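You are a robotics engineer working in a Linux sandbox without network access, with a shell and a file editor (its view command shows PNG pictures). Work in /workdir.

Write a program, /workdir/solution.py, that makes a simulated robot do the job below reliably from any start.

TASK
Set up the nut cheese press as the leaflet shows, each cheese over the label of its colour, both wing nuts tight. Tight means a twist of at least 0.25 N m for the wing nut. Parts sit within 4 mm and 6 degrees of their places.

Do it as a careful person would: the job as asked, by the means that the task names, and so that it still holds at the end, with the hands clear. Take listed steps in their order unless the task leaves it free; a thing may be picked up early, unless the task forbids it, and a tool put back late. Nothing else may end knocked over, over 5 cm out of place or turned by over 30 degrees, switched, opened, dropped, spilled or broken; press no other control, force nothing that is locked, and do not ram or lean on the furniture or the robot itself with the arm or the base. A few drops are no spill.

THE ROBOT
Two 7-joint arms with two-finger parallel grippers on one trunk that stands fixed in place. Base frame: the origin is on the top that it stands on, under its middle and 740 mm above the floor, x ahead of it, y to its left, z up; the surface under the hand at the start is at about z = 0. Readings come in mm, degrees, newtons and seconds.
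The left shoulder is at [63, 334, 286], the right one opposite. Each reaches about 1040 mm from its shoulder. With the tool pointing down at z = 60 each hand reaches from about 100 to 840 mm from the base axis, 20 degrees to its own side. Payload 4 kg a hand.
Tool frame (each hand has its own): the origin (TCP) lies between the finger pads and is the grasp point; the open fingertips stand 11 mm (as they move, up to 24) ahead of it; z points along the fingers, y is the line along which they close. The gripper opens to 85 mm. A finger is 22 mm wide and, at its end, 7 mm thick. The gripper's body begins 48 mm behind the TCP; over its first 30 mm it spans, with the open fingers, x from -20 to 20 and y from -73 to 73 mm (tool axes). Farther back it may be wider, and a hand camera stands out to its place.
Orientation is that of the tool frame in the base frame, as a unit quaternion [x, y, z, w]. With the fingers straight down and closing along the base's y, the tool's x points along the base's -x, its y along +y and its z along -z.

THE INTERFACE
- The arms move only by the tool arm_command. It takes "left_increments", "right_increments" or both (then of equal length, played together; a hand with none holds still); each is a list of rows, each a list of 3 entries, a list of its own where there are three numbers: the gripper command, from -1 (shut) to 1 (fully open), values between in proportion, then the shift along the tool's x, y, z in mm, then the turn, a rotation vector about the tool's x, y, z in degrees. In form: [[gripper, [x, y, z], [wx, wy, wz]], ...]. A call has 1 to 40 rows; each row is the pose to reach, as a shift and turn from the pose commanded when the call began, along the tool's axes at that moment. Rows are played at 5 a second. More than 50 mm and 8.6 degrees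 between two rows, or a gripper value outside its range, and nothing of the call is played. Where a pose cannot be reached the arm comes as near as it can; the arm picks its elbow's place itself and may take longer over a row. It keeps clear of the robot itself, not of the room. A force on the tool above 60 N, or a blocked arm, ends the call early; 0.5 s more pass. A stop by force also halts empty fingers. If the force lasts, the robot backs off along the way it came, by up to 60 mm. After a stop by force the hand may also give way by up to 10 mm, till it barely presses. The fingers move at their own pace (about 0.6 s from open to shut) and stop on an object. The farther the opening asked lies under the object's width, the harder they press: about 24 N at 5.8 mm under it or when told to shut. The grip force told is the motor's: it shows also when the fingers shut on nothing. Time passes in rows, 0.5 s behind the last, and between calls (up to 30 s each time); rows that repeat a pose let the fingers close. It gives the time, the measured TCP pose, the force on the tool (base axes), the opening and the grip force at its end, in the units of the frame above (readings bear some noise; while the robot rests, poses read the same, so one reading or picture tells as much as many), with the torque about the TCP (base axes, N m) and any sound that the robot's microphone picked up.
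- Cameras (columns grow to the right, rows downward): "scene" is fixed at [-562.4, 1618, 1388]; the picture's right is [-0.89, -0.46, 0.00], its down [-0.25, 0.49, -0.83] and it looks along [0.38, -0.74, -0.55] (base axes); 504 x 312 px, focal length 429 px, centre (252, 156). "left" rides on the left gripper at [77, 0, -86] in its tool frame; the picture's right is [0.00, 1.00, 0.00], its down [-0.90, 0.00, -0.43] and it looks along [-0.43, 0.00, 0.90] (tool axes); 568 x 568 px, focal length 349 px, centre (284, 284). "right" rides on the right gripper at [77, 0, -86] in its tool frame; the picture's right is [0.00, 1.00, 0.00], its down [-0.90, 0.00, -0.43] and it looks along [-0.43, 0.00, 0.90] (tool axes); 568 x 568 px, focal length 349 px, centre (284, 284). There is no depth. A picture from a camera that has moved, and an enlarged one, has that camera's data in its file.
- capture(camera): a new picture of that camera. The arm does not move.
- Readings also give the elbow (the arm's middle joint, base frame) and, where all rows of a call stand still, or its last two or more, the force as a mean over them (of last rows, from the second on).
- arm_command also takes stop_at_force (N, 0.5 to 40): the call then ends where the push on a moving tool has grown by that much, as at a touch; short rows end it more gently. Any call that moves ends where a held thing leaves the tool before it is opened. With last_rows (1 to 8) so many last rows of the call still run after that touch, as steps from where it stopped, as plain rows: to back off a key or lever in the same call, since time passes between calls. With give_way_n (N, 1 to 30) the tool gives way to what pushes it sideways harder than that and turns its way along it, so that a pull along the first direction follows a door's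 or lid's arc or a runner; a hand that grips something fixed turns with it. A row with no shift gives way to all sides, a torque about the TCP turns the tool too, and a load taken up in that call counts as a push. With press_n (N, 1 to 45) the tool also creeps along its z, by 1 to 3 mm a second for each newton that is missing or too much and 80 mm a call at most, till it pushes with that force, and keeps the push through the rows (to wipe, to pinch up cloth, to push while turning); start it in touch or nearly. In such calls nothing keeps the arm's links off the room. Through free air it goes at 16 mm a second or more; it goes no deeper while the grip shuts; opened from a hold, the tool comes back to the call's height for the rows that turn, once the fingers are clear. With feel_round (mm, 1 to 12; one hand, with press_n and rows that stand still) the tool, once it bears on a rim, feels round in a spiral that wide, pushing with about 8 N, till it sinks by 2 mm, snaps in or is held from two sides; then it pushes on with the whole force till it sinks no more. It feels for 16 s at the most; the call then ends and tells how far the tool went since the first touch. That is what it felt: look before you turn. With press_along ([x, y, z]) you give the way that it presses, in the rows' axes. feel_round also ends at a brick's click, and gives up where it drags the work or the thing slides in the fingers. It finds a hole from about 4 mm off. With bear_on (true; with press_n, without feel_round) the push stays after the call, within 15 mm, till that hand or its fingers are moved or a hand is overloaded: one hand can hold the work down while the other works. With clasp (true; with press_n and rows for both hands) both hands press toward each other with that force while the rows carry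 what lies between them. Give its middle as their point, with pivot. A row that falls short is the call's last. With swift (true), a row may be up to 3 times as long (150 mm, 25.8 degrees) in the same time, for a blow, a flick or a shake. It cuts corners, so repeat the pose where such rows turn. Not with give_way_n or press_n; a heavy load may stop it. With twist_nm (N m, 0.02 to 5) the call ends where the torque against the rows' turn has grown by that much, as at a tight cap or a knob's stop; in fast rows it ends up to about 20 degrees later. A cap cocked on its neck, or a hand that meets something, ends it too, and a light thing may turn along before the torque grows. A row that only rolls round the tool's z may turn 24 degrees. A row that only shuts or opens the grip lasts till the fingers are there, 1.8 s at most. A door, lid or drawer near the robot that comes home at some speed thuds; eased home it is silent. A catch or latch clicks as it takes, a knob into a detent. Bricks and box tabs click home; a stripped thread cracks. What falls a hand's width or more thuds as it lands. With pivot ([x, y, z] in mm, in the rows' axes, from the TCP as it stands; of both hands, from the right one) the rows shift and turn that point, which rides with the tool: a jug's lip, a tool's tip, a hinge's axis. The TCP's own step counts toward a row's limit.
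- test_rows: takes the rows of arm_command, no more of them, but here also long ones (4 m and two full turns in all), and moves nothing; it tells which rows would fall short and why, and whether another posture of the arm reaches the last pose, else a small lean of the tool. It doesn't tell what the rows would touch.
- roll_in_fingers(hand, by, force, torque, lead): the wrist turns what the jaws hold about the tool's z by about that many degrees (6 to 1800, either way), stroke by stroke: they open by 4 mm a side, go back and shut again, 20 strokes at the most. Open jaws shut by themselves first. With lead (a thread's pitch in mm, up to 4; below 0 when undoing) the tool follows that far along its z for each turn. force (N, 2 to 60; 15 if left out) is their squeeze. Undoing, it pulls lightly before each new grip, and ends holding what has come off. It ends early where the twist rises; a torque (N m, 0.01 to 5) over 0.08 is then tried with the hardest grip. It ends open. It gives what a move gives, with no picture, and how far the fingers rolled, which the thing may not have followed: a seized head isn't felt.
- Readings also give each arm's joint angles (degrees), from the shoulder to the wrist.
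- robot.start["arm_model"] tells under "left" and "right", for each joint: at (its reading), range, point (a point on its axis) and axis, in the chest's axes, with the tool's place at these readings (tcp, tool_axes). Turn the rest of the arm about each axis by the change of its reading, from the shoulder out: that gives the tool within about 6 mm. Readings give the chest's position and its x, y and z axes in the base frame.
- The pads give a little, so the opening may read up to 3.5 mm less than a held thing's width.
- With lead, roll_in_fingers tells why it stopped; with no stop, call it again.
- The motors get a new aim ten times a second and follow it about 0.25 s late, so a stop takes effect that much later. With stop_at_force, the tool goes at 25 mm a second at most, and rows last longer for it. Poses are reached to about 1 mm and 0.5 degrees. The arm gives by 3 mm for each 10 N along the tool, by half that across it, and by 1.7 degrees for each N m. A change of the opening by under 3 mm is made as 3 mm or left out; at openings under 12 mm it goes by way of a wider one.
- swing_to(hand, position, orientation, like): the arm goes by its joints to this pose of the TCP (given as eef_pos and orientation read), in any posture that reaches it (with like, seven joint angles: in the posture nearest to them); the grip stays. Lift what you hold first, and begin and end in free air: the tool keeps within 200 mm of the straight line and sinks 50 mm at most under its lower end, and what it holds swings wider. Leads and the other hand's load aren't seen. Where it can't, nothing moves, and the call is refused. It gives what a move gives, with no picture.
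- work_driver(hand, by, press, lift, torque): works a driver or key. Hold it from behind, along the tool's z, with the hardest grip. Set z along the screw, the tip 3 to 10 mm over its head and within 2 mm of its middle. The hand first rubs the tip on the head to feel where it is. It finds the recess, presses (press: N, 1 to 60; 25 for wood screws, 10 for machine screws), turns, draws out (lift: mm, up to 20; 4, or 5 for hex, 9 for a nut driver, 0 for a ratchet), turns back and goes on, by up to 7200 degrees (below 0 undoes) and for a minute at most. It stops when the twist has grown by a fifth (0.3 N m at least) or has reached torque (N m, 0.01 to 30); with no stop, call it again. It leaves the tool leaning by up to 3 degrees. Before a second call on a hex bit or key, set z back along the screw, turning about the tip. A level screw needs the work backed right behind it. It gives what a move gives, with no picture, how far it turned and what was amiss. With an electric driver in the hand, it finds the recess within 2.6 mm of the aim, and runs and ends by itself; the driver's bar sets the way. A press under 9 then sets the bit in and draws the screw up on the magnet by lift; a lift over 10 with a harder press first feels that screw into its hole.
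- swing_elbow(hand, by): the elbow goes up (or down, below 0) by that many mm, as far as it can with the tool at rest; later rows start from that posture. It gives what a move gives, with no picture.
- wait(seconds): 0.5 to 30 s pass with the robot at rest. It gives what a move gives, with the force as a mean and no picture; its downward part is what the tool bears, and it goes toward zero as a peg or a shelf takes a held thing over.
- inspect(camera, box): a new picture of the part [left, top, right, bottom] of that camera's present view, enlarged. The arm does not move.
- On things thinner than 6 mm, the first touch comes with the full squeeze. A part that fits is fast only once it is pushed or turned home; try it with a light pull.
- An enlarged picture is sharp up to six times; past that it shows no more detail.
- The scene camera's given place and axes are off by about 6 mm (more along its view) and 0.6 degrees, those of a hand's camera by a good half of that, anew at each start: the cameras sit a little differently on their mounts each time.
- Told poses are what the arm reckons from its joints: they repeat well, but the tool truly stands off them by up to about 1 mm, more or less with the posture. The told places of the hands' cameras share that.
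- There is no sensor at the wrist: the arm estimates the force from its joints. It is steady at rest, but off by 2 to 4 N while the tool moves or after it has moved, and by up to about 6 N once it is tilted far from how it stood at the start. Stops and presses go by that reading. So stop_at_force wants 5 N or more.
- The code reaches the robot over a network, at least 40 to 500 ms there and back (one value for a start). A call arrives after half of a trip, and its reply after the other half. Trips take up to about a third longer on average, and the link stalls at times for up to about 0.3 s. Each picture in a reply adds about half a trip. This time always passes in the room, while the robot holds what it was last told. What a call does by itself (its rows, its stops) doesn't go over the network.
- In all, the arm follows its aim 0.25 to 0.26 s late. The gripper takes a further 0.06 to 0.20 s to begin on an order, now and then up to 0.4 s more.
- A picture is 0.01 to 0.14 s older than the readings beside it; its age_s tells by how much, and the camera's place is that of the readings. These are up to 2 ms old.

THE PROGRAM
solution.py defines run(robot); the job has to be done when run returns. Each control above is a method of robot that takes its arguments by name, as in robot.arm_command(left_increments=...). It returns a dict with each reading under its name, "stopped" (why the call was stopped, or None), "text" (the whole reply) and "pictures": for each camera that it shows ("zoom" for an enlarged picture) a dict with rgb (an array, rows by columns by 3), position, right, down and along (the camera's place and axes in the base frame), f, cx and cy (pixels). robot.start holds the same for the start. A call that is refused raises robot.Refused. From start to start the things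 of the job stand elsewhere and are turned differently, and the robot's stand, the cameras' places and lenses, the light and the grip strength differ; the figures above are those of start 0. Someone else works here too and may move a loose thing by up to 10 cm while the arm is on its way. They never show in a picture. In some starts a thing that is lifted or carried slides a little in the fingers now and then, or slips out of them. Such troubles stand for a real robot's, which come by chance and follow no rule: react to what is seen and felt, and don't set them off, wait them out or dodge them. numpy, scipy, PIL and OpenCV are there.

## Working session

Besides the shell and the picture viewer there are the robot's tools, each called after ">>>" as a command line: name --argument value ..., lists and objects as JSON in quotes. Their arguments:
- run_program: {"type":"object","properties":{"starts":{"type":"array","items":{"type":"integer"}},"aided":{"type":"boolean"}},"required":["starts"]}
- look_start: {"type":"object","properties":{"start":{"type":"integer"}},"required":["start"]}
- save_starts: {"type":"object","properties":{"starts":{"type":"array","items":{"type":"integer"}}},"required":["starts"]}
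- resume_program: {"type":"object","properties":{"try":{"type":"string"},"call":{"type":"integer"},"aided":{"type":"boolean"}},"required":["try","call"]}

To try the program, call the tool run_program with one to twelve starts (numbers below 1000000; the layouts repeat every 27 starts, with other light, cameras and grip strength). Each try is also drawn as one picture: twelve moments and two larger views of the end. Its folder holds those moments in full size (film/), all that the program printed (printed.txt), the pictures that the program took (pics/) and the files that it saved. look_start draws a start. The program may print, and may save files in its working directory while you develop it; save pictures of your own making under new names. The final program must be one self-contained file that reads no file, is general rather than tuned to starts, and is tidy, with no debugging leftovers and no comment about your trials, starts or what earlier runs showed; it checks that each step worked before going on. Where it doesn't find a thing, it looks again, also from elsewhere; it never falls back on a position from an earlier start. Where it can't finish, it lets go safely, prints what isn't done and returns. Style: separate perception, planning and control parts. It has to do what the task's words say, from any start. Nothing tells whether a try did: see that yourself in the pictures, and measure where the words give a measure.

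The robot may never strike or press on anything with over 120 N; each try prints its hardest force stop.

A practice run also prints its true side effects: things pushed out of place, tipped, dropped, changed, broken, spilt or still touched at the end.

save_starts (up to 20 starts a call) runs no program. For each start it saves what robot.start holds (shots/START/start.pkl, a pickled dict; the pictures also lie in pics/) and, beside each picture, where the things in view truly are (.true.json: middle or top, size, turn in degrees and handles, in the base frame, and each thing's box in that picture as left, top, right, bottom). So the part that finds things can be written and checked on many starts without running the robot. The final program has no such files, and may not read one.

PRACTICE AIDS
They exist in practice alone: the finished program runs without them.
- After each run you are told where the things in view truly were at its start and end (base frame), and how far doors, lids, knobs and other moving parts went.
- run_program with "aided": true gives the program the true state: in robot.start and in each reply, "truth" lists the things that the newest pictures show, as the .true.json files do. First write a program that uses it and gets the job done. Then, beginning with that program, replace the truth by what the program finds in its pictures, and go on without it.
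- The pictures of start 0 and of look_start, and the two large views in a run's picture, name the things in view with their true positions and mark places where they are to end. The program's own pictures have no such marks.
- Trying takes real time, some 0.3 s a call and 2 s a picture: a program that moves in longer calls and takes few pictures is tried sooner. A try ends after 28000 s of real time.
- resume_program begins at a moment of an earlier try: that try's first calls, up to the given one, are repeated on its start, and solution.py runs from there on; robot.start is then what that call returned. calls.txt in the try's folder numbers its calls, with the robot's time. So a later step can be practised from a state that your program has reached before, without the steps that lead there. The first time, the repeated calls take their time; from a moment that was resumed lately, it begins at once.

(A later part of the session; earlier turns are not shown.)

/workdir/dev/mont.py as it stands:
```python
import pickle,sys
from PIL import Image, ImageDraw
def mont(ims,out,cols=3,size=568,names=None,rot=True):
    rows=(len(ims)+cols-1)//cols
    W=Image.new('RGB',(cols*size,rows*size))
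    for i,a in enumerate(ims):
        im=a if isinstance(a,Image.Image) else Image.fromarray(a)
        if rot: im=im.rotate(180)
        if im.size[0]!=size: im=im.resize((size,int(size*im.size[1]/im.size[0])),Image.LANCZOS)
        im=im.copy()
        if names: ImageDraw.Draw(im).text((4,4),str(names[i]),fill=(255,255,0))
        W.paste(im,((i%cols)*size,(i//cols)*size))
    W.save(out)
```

```bash
cd /workdir && cat dev/src/5_planning.py dev/src/6_control.py
```

```text
# ====================================================================================== planning

SHOULDERS = {'left': np.array([60.0, 330.0, 286.0]), 'right': np.array([60.0, -330.0, 286.0])}
UPPER_ARM, FOREARM, WRIST = 420.0, 314.0, 309.5
DOWNWARD = rigid(turn=(0, 180, 0))

# How a part is held: its width there, the openings to come down and to let go with, the opening asked to
# squeeze it, the height of the fingertips on it, and the tool's offsets along it and pitches to choose from.
Grip = collections.namedtuple('Grip', 'width approach release squeeze tips offsets pitches')
GRIPS = {
    PAN: Grip(76, 85, 85, 0, 10.0, (0, 12, -12), (0, 6, -6)),
    PLATE: Grip(44.6, 56, 50, 0, 8.6, (0,), (0,)),
    MOULD: Grip(54, 66, 60, 0, 26, (0,), (0, 6, -6, 12, -12, 18)),
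    CHEESE: Grip(44.2, 58, 50, 42, 12.5, (0,), (0, 6, -6, 12, -12, 18)),
    PLUNGER: Grip(22, 36, 32, 0, 22, (0,), (0, 6, -6, 12, -12, 18)),
    BAR: Grip(32, 50, 44, 0, 2.5, (0, 15, -15), (0,)),
    SPRING: Grip(16.4, 30, 26, 0, 14, (0,), (0, 6, -6, 12, -12)),
    NUT: Grip(17.6, 34, 52, 0, 2.4, (0,), (0,)),
}


def hand_pose(stance):
    """The tool's pose for a stance: x, y, z, yaw, and the lean as a turn about x and y."""
    return rigid(stance[:3], (*stance[4:], 0)) @ rigid(turn=stance[3] * UP) @ DOWNWARD


def wrist_from_shoulder(pose, side):
    return pose[:3, 3] - WRIST * pose[:3, 2] - SHOULDERS[side]


def stance_of(pose, side):
    """The stance for a pose, its yaw counted within the one turn that the last joint can make."""
    lean = unit(np.cross(pose[:3, 2], UP)) * (180 - lean_of(pose))
    yaw = bearing((rigid(turn=-lean) @ pose @ DOWNWARD)[:3, 0])
    azimuth = bearing(wrist_from_shoulder(pose, side))
    return np.array([*pose[:3, 3], azimuth + (yaw - azimuth) % 360, *lean[:2]])


def within_reach(pose, side, spare=0):
    """Whether the arm reaches the pose with its elbow in front and its last joint well within range."""
    wrist = wrist_from_shoulder(pose, side)
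    distance = np.linalg.norm(wrist)
    if not 260 + spare < distance < 715 - spare:
        return False
    elevation = np.degrees(np.arcsin(wrist[2] / distance)
                           + np.arccos((UPPER_ARM ** 2 + distance ** 2 - FOREARM ** 2) / (2 * UPPER_ARM * distance)))
    return elevation < 92 - spare and abs(stance_of(pose, side)[3] - bearing(wrist) - 180) < 165 - 2 * spare


def swivel_of(elbow, pose, side):
    """The angle by which the elbow stands out of the upright plane through shoulder and wrist."""
    axis = unit(wrist_from_shoulder(pose, side))
    across = unit(np.cross(UP, axis))
    elbow = elbow - SHOULDERS[side]
    return bearing((elbow @ np.cross(axis, across), elbow @ across))


@functools.lru_cache(maxsize=None)
def hand_points(opening):
    """The points of the hand's skin that can meet something from above."""
    points = hand_shape(opening).skin
    points = points[np.argsort(-points[:, 2])]
    _, lowest = np.unique(np.round(points / (3, 3, 12)), axis=0, return_index=True)
    return points[lowest]


class Terrain:
    """A map of the heights of the things on the counter and of what stands behind and beside them."""
    CELL, CORNER, SIZE = 1.5, np.array([0.0, -780.0]), (540, 1000)

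    def __init__(self, things):
        x, y = np.indices(self.SIZE) * self.CELL + self.CORNER[:, None, None]
        leaflet = np.clip((x - 528) * np.tan(np.radians(60)), 0, 280) * ((y > -262) & (y < 200))
        jars, cloth = 200 * ((x > 605) & (np.abs(y) > 300)), 40 * (y < -565)
        self.heights = np.max([leaflet, jars, cloth], axis=0).astype(np.float32)
        for thing in things:
            points = apply(thing.pose, thing.shape.fine_skin)
            np.maximum.at(self.heights, self.cells(points), points[:, 2])
        self.widened = {}

    def cells(self, points):
        return tuple(np.clip((points[:, :2] - self.CORNER) / self.CELL + 0.5, 0, np.array(self.SIZE) - 1).astype(int).T)

    def rise(self, points, margin):
        """How far the points would have to rise to clear all that stands within `margin` of them."""
        if margin not in self.widened:
            size = 2 * round(margin / self.CELL) + 1
            self.widened[margin] = cv2.dilate(self.heights, cv2.getStructuringElement(cv2.MORPH_ELLIPSE, (size, size)))
        return (self.widened[margin][self.cells(points)] - points[:, 2]).max()

    def crowding(self, points):
        """A cost for coming straight down to the points: it grows as they near things, and is endless at a touch."""
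        if self.rise(points, 1.5) > 0.5:
            return np.inf
        return sum(weight * np.clip(self.rise(points, margin), 0, 25)
                   for margin, weight in ((4.5, 1.5), (7.5, 0.6), (13.5, 0.2)))


def holds(shape):
    """The ways to hold a part, as poses of the tool in the part's frame, each with its cost."""
    grip = GRIPS[shape]
    for offset, pitch in grid(grip.offsets, grip.pitches):
        tips = grip.tips + 11 * np.sin(np.radians(abs(pitch)))
        yield (rigid((offset, 0, tips), (0, pitch, 0)) @ DOWNWARD @ rigid(-fingertip(grip.width) * UP),
               0.15 * abs(pitch) + 0.1 * abs(offset))


def options(terrain, side, shape, pose, hold, opening):
    """The tool poses that give this hold on a part at this pose, as (cost, yaw, tool pose)."""
    points = np.vstack([hand_points(round(opening)), hand_points(round(GRIPS[shape].width))])
    tools = [pose @ rigid(turn=spin * UP) @ hold for spin in np.arange(0, 360, shape.symmetry or 15)]
    found = [(terrain.crowding(apply(tool, points)), stance_of(tool, side)[3], tool) for tool in tools
             if within_reach(tool, side, 6) and within_reach(shifted(tool, 70 * UP), side, 6)]
    return [option for option in found if option[0] < np.inf]


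def release_options(terrain, side, shape, destination, hold):
    """As `options`, for letting go; what goes on a rod is let go high up, where only that rod is near."""
    return options(Terrain([]) if shape in (SPRING, NUT) else terrain,
                   side, shape, destination, hold, GRIPS[shape].release)


def plan_grasp(terrain, side, part, destination, yaw):
    """The tool pose at which to take the part so that it can be let go at the destination; None if there is none."""
    best = np.inf, None
    for hold, effort in holds(part.shape):
        releases = release_options(terrain, side, part.shape, destination, hold)
        for cost, grasp_yaw, tool in options(terrain, side, part.shape, part.pose, hold, GRIPS[part.shape].approach):
            for release_cost, release_yaw, _ in releases:
                total = effort + cost + release_cost + 0.02 * (abs(grasp_yaw - yaw) + abs(release_yaw - grasp_yaw))
                if total < best[0]:
                    best = total, tool
    log('grasp', part.name, best[0], best[1] is not None and stance_of(best[1], side))  #DEV
    return best[1]


def plan_release(terrain, side, shape, destination, hold, yaw):
    """The tool pose at which to let go of a part that is held in this way; None if there is none."""
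    return min(release_options(terrain, side, shape, destination, hold),
               key=lambda option: option[0] + 0.02 * abs(option[1] - yaw), default=[None])[-1]


def between(corners, shift, turn, ease=False):
    """Stances along the corners, at most `shift` and `turn` apart; with `ease` closer at both ends."""
    corners = np.array(corners)
    lengths = [max(np.linalg.norm(step[:3]) / shift, np.linalg.norm(step[3:]) / turn)
               for step in np.diff(corners, axis=0)]
    marks = np.concatenate([[0], np.cumsum(lengths)])
    count = max(1, int(np.ceil(marks[-1])))
    places = np.arange(1, count + 1) / count
    if ease and count > 1:
        places = np.append(places - 0.5 / count, 1)
    return np.column_stack([np.interp(places * marks[-1], marks, values) for values in corners.T])


def plan_route(terrain, side, start, goal, points):
    """Tool poses from start to goal: straight up, level and low round or over what is in the way, straight down.

    `points` are those of the hand and its load, in the tool frame.
    """
    first, last = stance_of(start, side), stance_of(goal, side)
    if np.linalg.norm((last - first)[[0, 1, 3, 4, 5]]) < 5:
        return [hand_pose(stance) for stance in between([first, last], 45, 8, ease=True)]
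    best = None
    xs = [(first[0] + last[0]) / 2, *np.arange(230, 500, 45)]
    gates = [(xs[0], (first[1] + last[1]) / 2)] + [(x, y) for x in xs[1:] for y in (first[1], last[1])]
    for gate in gates if np.linalg.norm((last - first)[:2]) > 100 else gates[:1]:
        before, after = np.linalg.norm(gate - first[:2]), np.linalg.norm(gate - last[:2])
        middle = first + (last - first) * before / (before + after + 1e-6)
        middle[:2] = gate
        corners = np.array([first, middle, last])
        corners[:, 2] = max(first[2], last[2])
        if best and before + after + 4 * corners[0, 2] >= best[0]:
            continue
        poses = [hand_pose(stance) for stance in between(corners, 14, 8)]
        rise = max(0, 14 + max(terrain.rise(apply(pose, points), 13.5) for pose in poses))
        corners[:, 2] += rise
        strain = sum(not within_reach(shifted(pose, rise * UP), side) for pose in poses)
        cost = before + after + 4 * corners[0, 2] + 300 * strain
        if best is None or cost < best[0] - 20:
            best = cost, corners
    corners = best[1]
    legs = [leg for leg in ([first, corners[0]], corners, [corners[2], last]) if np.ptp(leg, axis=0).max() > 0.5]
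    return [hand_pose(stance) for leg in legs for stance in between(leg, 45, 8, ease=True)]


def viewpoints(terrain, side, point, height, yaw):
    """Two tool poses from which the camera looks down on the point from different sides."""
    poses = [hand_pose([*point[:2] - 25 * np.array([np.cos(np.radians(turn)), np.sin(np.radians(turn))]),
                        height, turn, *lean])
             for lean in ((0, 0), (0, 12)) for turn in range(0, 360, 30)]
    poses = [pose for pose in poses if within_reach(pose, side, 3)
             and terrain.rise(apply(pose, hand_points(85)), 13.5) < -14]
    chosen = []
    for away in (0, 120)[:len(poses)]:
        chosen.append(min(poses, key=lambda pose: abs(abs(stance_of(pose, side)[3] - yaw) - away) - lean_of(pose)))
        yaw = stance_of(chosen[-1], side)[3]
    return chosen


# ======================================================================================= control

class Arm:
    """One arm with its gripper and camera.  `pose` is the tool's measured pose, `aim` the commanded one."""

    def __init__(self, robot, side):
        self.robot, self.side = robot, side
        self.mount, self.opening, self.aim = np.eye(4), 85.0, None
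        self.read(robot.start)

    def read(self, reply):
        def reading(name):
            return np.array(reply[f'{self.side}_{name}'], float)

        self.pose = rigid(reading('eef_pos'), Rotation.from_quat(reading('orientation')).as_rotvec(degrees=True))
        self.width, self.squeeze = float(reading('grip_width')), float(reading('gripper_force'))
        self.force, self.torque, self.elbow = reading('force'), reading('ft_torque'), reading('elbow')
        if self.aim is None or np.linalg.norm(turn_of(inverse(self.aim) @ self.pose)) > 1:
            self.aim = self.pose.copy()
        elif reply.get('stopped') or np.linalg.norm((self.aim - self.pose)[:3, 3]) > 1.3:
            self.aim = shifted(self.aim, (self.pose - self.aim)[:3, 3])

    @property
    def yaw(self):
        return stance_of(self.aim, self.side)[3]

    def play(self, poses, openings=None, **guards):
        """Move through the poses, a row each.  Returns why the move was stopped, or None."""
        openings = np.broadcast_to(self.opening if openings is None else openings, len(poses))
        for first in range(0, len(poses), 40):
            batch = list(zip(poses, openings))[first:first + 40]
            steps = [(inverse(self.aim) @ pose, opening) for pose, opening in batch]
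            rows = [[float(opening / 42.5 - 1), step[:3, 3].tolist(), turn_of(step).tolist()]
                    for step, opening in steps]
            reply = self.robot.arm_command(**{f'{self.side}_increments': rows}, **guards)
            self.aim, self.opening = batch[-1]
            log_move(self, reply, len(rows), guards)  #DEV
            self.read(reply)
            if reply['stopped']:
                return reply['stopped']
        return None

    def line(self, goal, step=45):
        """Poses on the straight way to a goal that is turned but little from the aim."""
        stances = between([stance_of(self.aim, self.side), stance_of(goal, self.side)], step, 8)
        return [hand_pose(stance) for stance in stances]

    def shift(self, by, step=45, **guards):
        return self.play(self.line(shifted(self.aim, by), step), **guards)

    def lower(self, depth, sideways=(0, 0), step=4):
        """Go down gently till something is felt or the depth is reached."""
        above = shifted(self.aim, (*sideways, 0))
        drops = np.linspace(0, depth, int(np.ceil(depth / step)) + 1)[1:]
        return self.play([shifted(above, -drop * UP) for drop in drops], stop_at_force=7)

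    def grip(self, opening):
        self.play([self.aim], opening)

    def roll(self, by, step=15):
        return [self.aim @ rigid(turn=angle * UP) for angle in np.linspace(0, by, int(np.ceil(abs(by) / step)) + 1)[1:]]

    def raise_elbow(self):
        """Keep the elbow from wandering sideways, where the room has a shelf and a camera post."""
        for _ in range(4):
            if abs(swivel_of(self.elbow, self.pose, self.side)) < 18:
                break
            self.read(self.robot.swing_elbow(hand=self.side, by=200))
            log('elbow', swivel_of(self.elbow, self.pose, self.side))  #DEV

    def look(self):
        picture = self.robot.capture(camera=self.side)['pictures'][self.side]
        return View(picture, self.pose, self.width, self.mount)
```

```bash
cd /workdir && cat dev/src/7_job.py; cat dev/harness.py dev/build.py dev/tools.py
```

```text
# =========================================================================================== job

class Mishap(Exception):
    """A step went wrong and may be tried again."""


class GiveUp(Exception):
    """The job cannot be finished."""


# Where a part goes: the part that it is aligned with, its place in that part's frame, how far above that place
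# it first meets its guide, and how far above it it is let go.
Seat = collections.namedtuple('Seat', 'base place entry drop', defaults=[0])

# Stances from which each hand surveys its side of the counter, and the areas that it searches.
SURVEYS = {'left': [(450, -10, 280, 0, 0, 10), (270, -20, 200, 0, 0, -10), (410, 280, 265, 90, 0, 0),
                    (385, 290, 200, 170, 0, 0), (350, 280, 135, 250, 0, 0)],
           'right': [(420, -340, 265, 70, 0, 0), (420, -360, 265, 170, 0, 0), (380, -330, 195, 270, 0, 0),
                     (340, -320, 135, 200, 0, 0)]}
AREAS = {'left': [(180, -180), (540, 470)], 'right': [(180, -560), (600, 200)]}
PARTS = {'left': [('drip pan', PAN, 1), ('slab', SLAB, 1), ('drain plate', PLATE, 3), ('mould', MOULD, 3)],
         'right': [('bar', BAR, 1), ('plunger', PLUNGER, 3), ('cheese', CHEESE, 3), ('spring', SPRING, 2),
                   ('wing nut', NUT, 2)]}


def seat_pose(seat):
    """The upright pose of a part on its seat."""
    return rigid(apply(seat.base.pose, seat.place), bearing(seat.base.pose[:3, 0]) * UP)


class Job:
    def __init__(self, robot):
        self.left, self.right = Arm(robot, 'left'), Arm(robot, 'right')
        self.scene = Scene()
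        self.labels = None

    # ---- getting about

    def terrain(self, *without):
        return Terrain(self.scene.fixtures + self.scene.besides(*without))

    def travel(self, arm, goal, opening=None, load=None):
        """Take the hand to the goal.  `load` is the part that it holds, with the tool's pose in that part."""
        opening = arm.opening if opening is None else opening
        if load:
            part, hold = load
            points = np.vstack([hand_points(round(arm.width)), apply(inverse(hold), part.shape.skin)])
        else:
            points = np.vstack([hand_points(round(arm.width)), hand_points(round(opening))])
        route = plan_route(self.terrain(load and load[0]), arm.side, arm.aim, goal, points)
        stopped = arm.play(route, [arm.opening] * min(2, len(route) - 1) + [opening] * max(1, len(route) - 2))
        if stopped:
            raise Mishap(stopped)
        arm.raise_elbow()

    def look_from(self, arm, poses):
        views = []
        for pose in poses:
            self.travel(arm, pose, 85)
            views.append(arm.look())
        return views

    def park(self, arm):
        self.travel(arm, hand_pose((420, SHOULDERS[arm.side][1], 230, arm.yaw, 0, 0)))

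    # ---- finding things

    def survey(self):
        middle_views = []
        for arm, shapes in ((self.left, (PLATE, MOULD)), (self.right, (CHEESE, PLUNGER))):
            arm.raise_elbow()
            views = self.look_from(arm, map(hand_pose, SURVEYS[arm.side]))
            arm.mount = calibrate(views[-4:], shapes, AREAS[arm.side])
            for view in views:
                view.set_mount(arm.mount)
            middle_views += views[:-3] if arm is self.left else []
            self.scene.add_tray(views, (370, 300 * np.sign(SHOULDERS[arm.side][1])) + np.array([[-90], [90]]),
                                with_rails=arm is self.right)
            for name, shape, count in PARTS[arm.side]:
                if not self.scene.discover(name, shape, count, views + middle_views * (shape is SPRING),
                                           AREAS[arm.side]):
                    raise GiveUp(f'found too few of: {name}')
        self.scene.press = self.scene.all(SLAB)
        self.labels = read_labels(self.scene.press[0], middle_views[1:], [])
        log('labels', self.labels, [t.tint for t in self.scene.all(CHEESE)])  #DEV

    def relocate(self, arm, thing):
        """Look for a thing that is not where it was."""
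        for height, reach in ((170, 130), (250, 260)):
            views = self.look_from(arm, viewpoints(self.terrain(), arm.side, thing.middle, height, arm.yaw))
            if views and self.scene.seek(thing, views, reach):
                return
        raise GiveUp(f'lost the {thing.name}')

    # ---- taking and placing

    def take(self, arm, part, destination):
        """Grasp the part so that it can be let go at the destination.  Returns the tool's pose in the part."""
        grip = GRIPS[part.shape]
        for _ in range(4):
            tool = plan_grasp(self.terrain(part), arm.side, part, destination, arm.yaw)
            if tool is None:
                raise GiveUp(f'the {part.name} is out of reach')
            hold, before = inverse(part.pose) @ tool, part.middle
            self.travel(arm, shifted(tool, max(60, part.shape.radius) * UP), grip.approach)
            if not self.scene.follow(part, [arm.look()]):
                self.relocate(arm, part)
            elif np.linalg.norm(part.middle - before) < 5:
                break
        else:
            raise Mishap(f'the {part.name} does not stay in one place')
        tool = part.pose @ hold
        gap = (tool - arm.pose)[:3, 3]
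        near = shifted(arm.aim @ rigid(turn=turn_of(inverse(arm.pose) @ tool)[2] * UP), gap + 26 * UP)
        arm.play(arm.line(near))
        gap = (tool - arm.pose)[:3, 3]
        if arm.lower(-gap[2], gap[:2], step=5) and arm.pose[2, 3] > tool[2, 3] + 2:
            raise Mishap(f'the fingers met something at the {part.name}')
        arm.grip(grip.squeeze)
        if not self.holding(arm, part):
            raise Mishap(f'the fingers missed the {part.name}')
        hold = inverse(part.pose) @ arm.pose
        return hold @ rigid((0, apply(inverse(hold), part.shape.middle)[1], 0))

    @staticmethod
    def holding(arm, part):
        return -3.5 < arm.width - GRIPS[part.shape].width < 2.5 and arm.squeeze > 1

    def carry(self, arm, part, hold, seat):
        """Bring the part over its seat and look at both.  Returns the part's true pose in the tool frame."""
        for _ in range(3):
            destination = shifted(seat_pose(seat), seat.drop * UP)
            tool = plan_release(self.terrain(part), arm.side, part.shape, destination, hold, arm.yaw)
            if tool is None:
                raise Mishap(f'the {part.name} cannot be set down as it is held')
            aside, above = {BAR: ((0, 34, 0), 12), SPRING: ((-8, 12, 0), 22), NUT: ((-8, 14, 0), 22)}.get(
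                part.shape, ((0, 0, 0), 12))
            self.travel(arm, shifted(tool @ rigid(aside), (seat.entry - seat.drop + above) * UP), load=(part, hold))
            part.pose = arm.pose @ inverse(hold)
            if not self.holding(arm, part):
                raise Mishap(f'the {part.name} slipped out')
            view = arm.look()
            seen = fitted(part, [view], self.scene.besides(part),
                          leeway((1.5, 0.3, 1), (0.3, 3, 3 * (part.shape is NUT)), arm.pose[:3, :3]))
            log('held', part.name, seen.fit, (inverse(part.pose) @ seen.pose)[:3, 3], turn_of(inverse(part.pose) @ seen.pose))  #DEV
            if seen.fit > GOOD_FIT:
                part.pose, hold = seen.pose, inverse(seen.pose) @ arm.pose
            self.sight(seat, part, view)
            if lean_of(part.pose) < 2.5:
                return hold
        raise Mishap(f'the {part.name} does not stay upright in the fingers')

    def sight(self, seat, part, view):
        """Correct the place of the press from a picture of the seat."""
        if part.shape in (SPRING, NUT):
            rod = Thing('rod', ROD, seat.base.pose @ rigid((*seat.place[:2], 0)))
            seen = fitted(rod, [view], self.scene.besides(seat.base), leeway((1.5, 1.5, 0)))
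            log('rod', seen.fit, (seen.pose - rod.pose)[:3, 3])  #DEV
            if seen.fit > 0.3:
                self.scene.move(seat.base, shifted(seat.base.pose, (seen.pose - rod.pose)[:3, 3]))
        elif not self.scene.follow(seat.base, [view]):
            log('base not seen')  #DEV

    def set_down(self, arm, part, hold, seat, depth):
        """Lower the part from over its seat by way of the guide; return how far above the seat it came to rest."""
        def gap():
            part.pose = arm.pose @ inverse(hold)
            return (seat_pose(seat) - part.pose)[:3, 3]

        turn = wrapped(bearing(seat_pose(seat)[:3, 0]) - bearing(part.pose[:3, 0]), 180) * (part.shape in (PAN, BAR))
        motion = nudged(part.pose, gap() + (seat.entry + 5) * UP, turn * UP) @ inverse(part.pose)
        arm.play(arm.line(motion @ arm.aim, 20))
        log('entry', gap(), wrapped(bearing(seat_pose(seat)[:3, 0]) - bearing(part.pose[:3, 0]), 180))  #DEV
        arm.lower(-gap()[2] - depth, gap()[:2], step=3)
        log('seat', part.name, gap(), arm.force)  #DEV
        return -gap()[2]

    def feel_in(self, arm, force):
        down = (inverse(arm.aim)[:3, :3] @ -UP).tolist()
        arm.play([arm.aim] * 2, press_n=force, press_along=down, feel_round=3)

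    def put(self, arm, part, hold, seat):
        slack = min(3, (seat.entry - seat.drop) / 2)
        for attempt in range(3):
            hold = self.carry(arm, part, hold, seat)
            left = self.set_down(arm, part, hold, seat, seat.drop or -2) - seat.drop
            if left > slack and attempt and part.shape is not CHEESE:
                self.feel_in(arm, 10)
                left = (arm.pose @ inverse(hold) - seat_pose(seat))[2, 3]
                log('felt', left)  #DEV
            if left < slack:
                return
        raise Mishap(f'the {part.name} does not go in')

    def let_go(self, arm, opening, lift=55):
        arm.play([arm.aim] + arm.line(shifted(arm.aim, lift * UP), 20), opening)

    def check(self, arm, part, seat):
        """See that the part sits in its place."""
        part.pose = seat_pose(seat)
        seen = fitted(part, [arm.look()], self.scene.besides(part), leeway((1.5, 1.5, 1.5), (2, 2, 1)))
        log('check', part.name, seen.fit, (seen.pose - part.pose)[:3, 3], lean_of(seen.pose))  #DEV

    def install(self, arm, part, seat):
        log('=====', part.name)  #DEV
        hold = self.take(arm, part, shifted(seat_pose(seat), seat.drop * UP))
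        self.put(arm, part, hold, seat)
        self.let_go(arm, GRIPS[part.shape].release)
        self.check(arm, part, seat)
        self.scene.press.append(part)
        return part

    # ---- the leaflet

    def nearest(self, shape, seat):
        """The loose part of this shape that lies nearest to the seat."""
        return min((thing for thing in self.scene.all(shape) if thing not in self.scene.press),
                   key=lambda thing: np.linalg.norm((thing.pose - seat_pose(seat))[:3, 3]))

    def install_each(self, arm, shape, seats):
        return [self.install(arm, self.nearest(shape, seat), seat) for seat in seats]

    def assemble(self):
        self.survey()
        left, right, slab = self.left, self.right, self.scene.press[0]
        cheeses = matched(self.scene.all(CHEESE), self.labels)
        pan, = self.install_each(left, PAN, [Seat(slab, (0, 0, 19), 4.2)])
        plates = self.install_each(left, PLATE, [Seat(pan, (x, 0, 4.3), 3.3) for x in SLOTS])
        moulds = self.install_each(left, MOULD, [Seat(plate, (0, 0, 8), 6) for plate in plates])
        self.park(left)
        for cheese, mould in zip(cheeses, moulds):
            self.install(right, cheese, Seat(mould, (0, 0, 6), 42, 31))
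        self.install_each(right, PLUNGER, [Seat(mould, (0, 0, 30), 18) for mould in moulds])
        self.install_each(right, BAR, [Seat(slab, (0, 0, 101.3), ROD_TOP - 101.3)])
        self.install_each(right, SPRING, [Seat(slab, (x, 0, 117), ROD_TOP - 117) for x in RODS])


def run(robot):
    job = Job(robot)
    try:
        job.assemble()
    except (GiveUp, Mishap) as reason:
        print('Not done:', reason)


# ---------------------------------------------------------------- development harness
import pickle, time, traceback
np.set_printoptions(precision=2, suppress=True, linewidth=250)
_LOG = []; _CALLS = []; _T0 = time.time()
def _fmt(a):
    if isinstance(a, float): return '%.2f' % a
    if isinstance(a, (tuple, list)): return '(' + ' '.join(map(_fmt, a)) + ')'
    return str(a).replace('\n', '')
def log(*a):
    _LOG.append('#%d ' % len(_CALLS) + ' '.join(map(_fmt, a)))
    if ECHO: print(_LOG[-1])
ECHO = False
def log_move(arm, reply, n, guards):
    s = arm.side; p = np.array(reply[s + '_eef_pos'])
    pose = rigid(p, Rotation.from_quat(reply[s + '_orientation']).as_rotvec(degrees=True))
    log('   %s t=%.1f n=%d' % (s[0], reply['time_s'], n), stance_of(pose, s).round(1), 'e', p - arm.aim[:3, 3], turn_of(pose @ inverse(arm.aim)).round(1),
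        'w', reply[s + '_grip_width'], reply[s + '_gripper_force'], 'F', np.array(reply[s + '_force']), 'Tz', reply[s + '_ft_torque'][2],
        'sw %.0f q7 %.0f' % (swivel_of(np.array(reply[s + '_elbow']), pose, s), reply[s + '_joint angles'][6]), ' '.join(guards),
        *[l for l in reply['text'].split('\n') if l and not l.startswith(('time', 'left', 'right', 'chest', 'truth'))])
class _Recorder:
    def __init__(self, robot): self.robot, self.start, self.Refused = robot, robot.start, robot.Refused
    def __getattr__(self, name):
        def call(**kw):
            try: r = getattr(self.robot, name)(**kw)
            except self.Refused as e:
                _CALLS.append((name, kw, {'refused': str(e)})); raise
            keep = dict(r); keep['pictures'] = {k: {**v, 'rgb': cv2.imencode('.png', np.ascontiguousarray(v['rgb']))[1]} for k, v in (r.get('pictures') or {}).items()}
            _CALLS.append((name, kw, keep)); return r
        return call
_run = run
def run(robot):
    try: _run(_Recorder(robot))
    except Exception:
        log(traceback.format_exc()); print(traceback.format_exc()[-600:])
    log('real %.0f s' % (time.time() - _T0))
    open('log.txt', 'w').write('\n'.join(_LOG) + '\n')
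    pickle.dump(({k: v for k, v in robot.start.items() if k != 'pictures'}, _CALLS), open('calls.pkl', 'wb'))
import glob,sys
src=''.join(open(f).read() for f in sorted(glob.glob('/workdir/dev/src/[0-9]*.py')))
dev=src+open('/workdir/dev/harness.py').read()
open('/workdir/dev/press.py','w').write(dev)
final=''.join(l for l in src.splitlines(True) if not l.rstrip().endswith('#DEV'))
open('/workdir/dev/final.py','w').write(final)
if len(sys.argv)>1 and sys.argv[0].endswith('build.py'):
    open('/workdir/solution.py','w').write(final if sys.argv[1]=='final' else dev+''.join(open(f).read() for f in sys.argv[2:]))
import glob, pickle, sys, numpy as np, cv2, os
from scipy.spatial.transform import Rotation as Rot
sys.path.insert(0,'/workdir/dev')
import build
from press import *
import press
from mont import mont
np.set_printoptions(precision=2,suppress=True,linewidth=200)
def toolpose(rep,side):
    T=np.eye(4); T[:3,:3]=Rot.from_quat(rep[side+'_orientation']).as_matrix(); T[:3,3]=rep[side+'_eef_pos']; return T
def side_of(pic,rep): return min(('left','right'),key=lambda s:np.linalg.norm(np.array(rep[s+'_eef_pos'])-pic['position']))
def load(path,mounts=None):
    out={}
    for n,pic,rep in pickle.load(open(path,'rb')):
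        s=side_of(pic,rep); v=View(pic,toolpose(rep,s),rep[s+'_grip_width'],mounts[s] if mounts else np.eye(4)); v.side=s; v.rep=rep; out[n]=v
    return out
def draw(view,things,others=(),scale=2,crop=None,hand=False,size=None):
    im=view.rgb.astype(np.uint8); o=np.zeros(2)
    if crop is not None:
        u=view.project(np.asarray(crop[0],float)); h=int(crop[1]/view.pixel_size(crop[0])*view.focal/view.focal); o=np.round(u-h); 
        im=cv2.getRectSubPix(im,(2*h,2*h),tuple((o+h-.5).tolist())); scale=(size or 600)/(2*h)
    im=cv2.resize(im,None,fx=scale,fy=scale,interpolation=cv2.INTER_CUBIC)
    for t in things:
        P,_=visible_edges(t,view,[x for x in list(things)+list(others) if x is not t])
        for u in (view.project(apply(t.pose,P))-o)*scale-.5: cv2.circle(im,tuple(np.round(u*16).astype(int).tolist()),16,(0,255,0) if t.shape.colour!='cheese' else (255,0,255),-1,cv2.LINE_AA,4)
    if hand:
        for s in view.hand.shape.solids:
            L=apply(view.to_camera,apply(view.hand.pose,s.skin(4))); L=L[L[:,2]>20]
            if len(L)>2: cv2.polylines(im,[cv2.convexHull(((view.to_pixels(L)-o)*scale).astype(np.int32))],True,(255,255,0),1)
    return im
M15={'left':rigid([-0.51,-1.15,0.4],[0.04,-0.32,0.1]),'right':rigid([-0.52,-0.31,5.18],[-0.06,0.23,-0.11])}
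KIND={'slab':SLAB,'pan':PAN,'plate':PLATE,'mould':MOULD,'nut cheese':CHEESE,'plunger':PLUNGER,'bar':BAR,'spring':SPRING}
def true_things(truth):
    out=[]
    for t in truth:
        sh=[v for k,v in KIND.items() if k in t['name']]
        if not sh: continue
        z=t['foot_top_z'][0]
        th=Thing(t['name'],sh[0],rigid((*t['centre'][:2],z),(0,0,t['yaw']))); th.true=t; out.append(th)
    return out
MF=(1.5,1.5,4,.3,.3,.3)
```

View /workdir/start0/pics/000_scene.png

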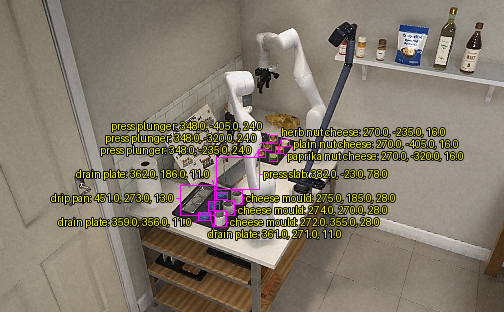

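```bash
cd /workdir && ls runs | tail -20; ls runs/009_start0 runs/009_start0/film; cat runs/009_start5/log.txt | head -40; cat dev/mont.py; cat /tmp/t11.py
```

```text
007_start14
007_start15
008_start0
008_start10
008_start11
008_start12
008_start2
008_start3
008_start4
008_start5
008_start6
008_start7
008_start8
008_start9
009_start0
009_start10
009_start15
009_start3
009_start5
009_start9
runs/009_start0:
calls.pkl
calls.txt
film
film.png
log.txt
pics
printed.txt
solution.py

runs/009_start0/film:
00_0s.png
01_14s.png
02_35s.png
03_66s.png
04_79s.png
05_95s.png
06_108s.png
07_126s.png
08_140s.png
09_165s.png
10_186s.png
11_204s.png
#1    l t=2.1 n=7 [450.  -10.5 279.7   0.    0.   10. ] e [ 0.  -0.5 -0.3] [ 0. -0.  0.] w 85.10 0.00 F [-1.   1.2  2. ] Tz 0.19 sw 16 q7 135 
#3    l t=4.7 n=9 [269.6 -20.3 200.2   0.1   0.2 -10.1] e [-0.4 -0.3  0.2] [ 0.2 -0.1  0.1] w 85.10 0.10 F [-0.7  0.5  2.1] Tz 0.01 sw 9 q7 98 
#5    l t=8.7 n=16 [410.3 280.4 265.   90.    0.1   0.1] e [0.3 0.4 0. ] [0.1 0.1 0. ] w 85.10 0.10 F [-0.4  0.5  1.4] Tz -0.11 sw 0 q7 83 
#7    l t=12.2 n=14 [384.6 290.  200.5 169.8   0.    0.2] e [-0.4  0.   0.5] [ 0.   0.2 -0.2] w 85.10 0.10 F [-0.7  0.1  1.8] Tz 0.18 sw -2 q7 7 
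#9    l t=15.8 n=14 [349.7 279.7 135.4 250.   -0.1   0.2] e [-0.3 -0.3  0.4] [-0.1  0.2  0. ] w 85.10 0.00 F [-1.2 -0.6  2. ] Tz -0.27 sw -5 q7 -70 
#10 mount [ 2.86 -2.47 -4.38] [ 0.18 -0.66  0.27] (0.75 0.74 0.68 0.85 0.85 0.78)
#10 tray 0.56 [347.95 275.03   0.  ] 3.27
#10 find drip pan 0.75 [432.02 289.66   4.  ] [ 0.    0.   93.12]
#10 find slab 0.42 [354.62 -22.16   0.  ] [ 0.    0.   86.08]
#10 real 41 s
import pickle,sys
from PIL import Image, ImageDraw
def mont(ims,out,cols=3,size=568,names=None,rot=True):
    rows=(len(ims)+cols-1)//cols
    W=Image.new('RGB',(cols*size,rows*size))
    for i,a in enumerate(ims):
        im=a if isinstance(a,Image.Image) else Image.fromarray(a)
        if rot: im=im.rotate(180)
        if im.size[0]!=size: im=im.resize((size,int(size*im.size[1]/im.size[0])),Image.LANCZOS)
        im=im.copy()
        if names: ImageDraw.Draw(im).text((4,4),str(names[i]),fill=(255,255,0))
        W.paste(im,((i%cols)*size,(i//cols)*size))
    W.save(out)
import sys,time; sys.path.insert(0,'/workdir/dev')
from tools import *
press.ECHO=True
s=int(sys.argv[1])
V=load(f'runs/008_start{s}/log.pkl')
st=pickle.load(open(f'shots/{s}/start.pkl','rb'))
class Fake:
    Refused=Exception
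    def __init__(s): s.start=st; s.P={k:toolpose(st,k) for k in ('left','right')}; s.w={'left':85,'right':85}; s.t=0
    def arm_command(s,**kw):
        side='left' if 'left_increments' in kw else 'right'; rows=kw[side+'_increments']; base=s.P[side]; prev=base
        for g,p,r in rows:
            P=base@rigid(p,r); d=inverse(prev)@P; assert np.linalg.norm(d[:3,3])<=50 and (np.linalg.norm(turn_of(d))<=8.6 or np.linalg.norm(d[:3,3])<1e-6),(d,); prev=P
        s.P[side]=P; s.t+=.5+.2*len(rows); s.w[side]=max((g+1)*42.5,s.held)
        r={'time_s':round(s.t,1),'stopped':None,'text':''}
        for k,P in s.P.items():
            w=P[:3,3]-309.5*P[:3,2]
            r.update({k+'_eef_pos':P[:3,3],k+'_orientation':Rot.from_matrix(P[:3,:3]).as_quat(),k+'_grip_width':s.w[k],k+'_gripper_force':10,k+'_force':[0,0,0],k+'_ft_torque':[0,0,0],k+'_elbow':(w+SHOULDERS[k])/2+[0,0,300],k+'_joint angles':[0]*7})
        return r
    held=0
    def swing_elbow(s,**kw): return s.arm_command(**{kw['hand']+'_increments':[[1,[0,0,0],[0,0,0]]]})
R=Fake(); J=Job(R)
q={'left':iter('mid label l0 l1 l2'.split()),'right':iter('r0 r1 r2 r3'.split())}
Arm.look=lambda a: V.get(next(q[a.side],None))
t0=time.time(); J.survey(); print('survey',time.time()-t0)
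J.survey=lambda:None
Scene.follow=lambda *a:True
def ff(t,*a): t.fit=1; return t
press.fitted=ff
oi=Job.install
def inst(self,arm,part,seat):
    R.held=GRIPS[part.shape].width; t=time.time(); r=oi(self,arm,part,seat); print('cpu %.1f'%(time.time()-t)); return r
Job.install=inst
J.assemble()
```

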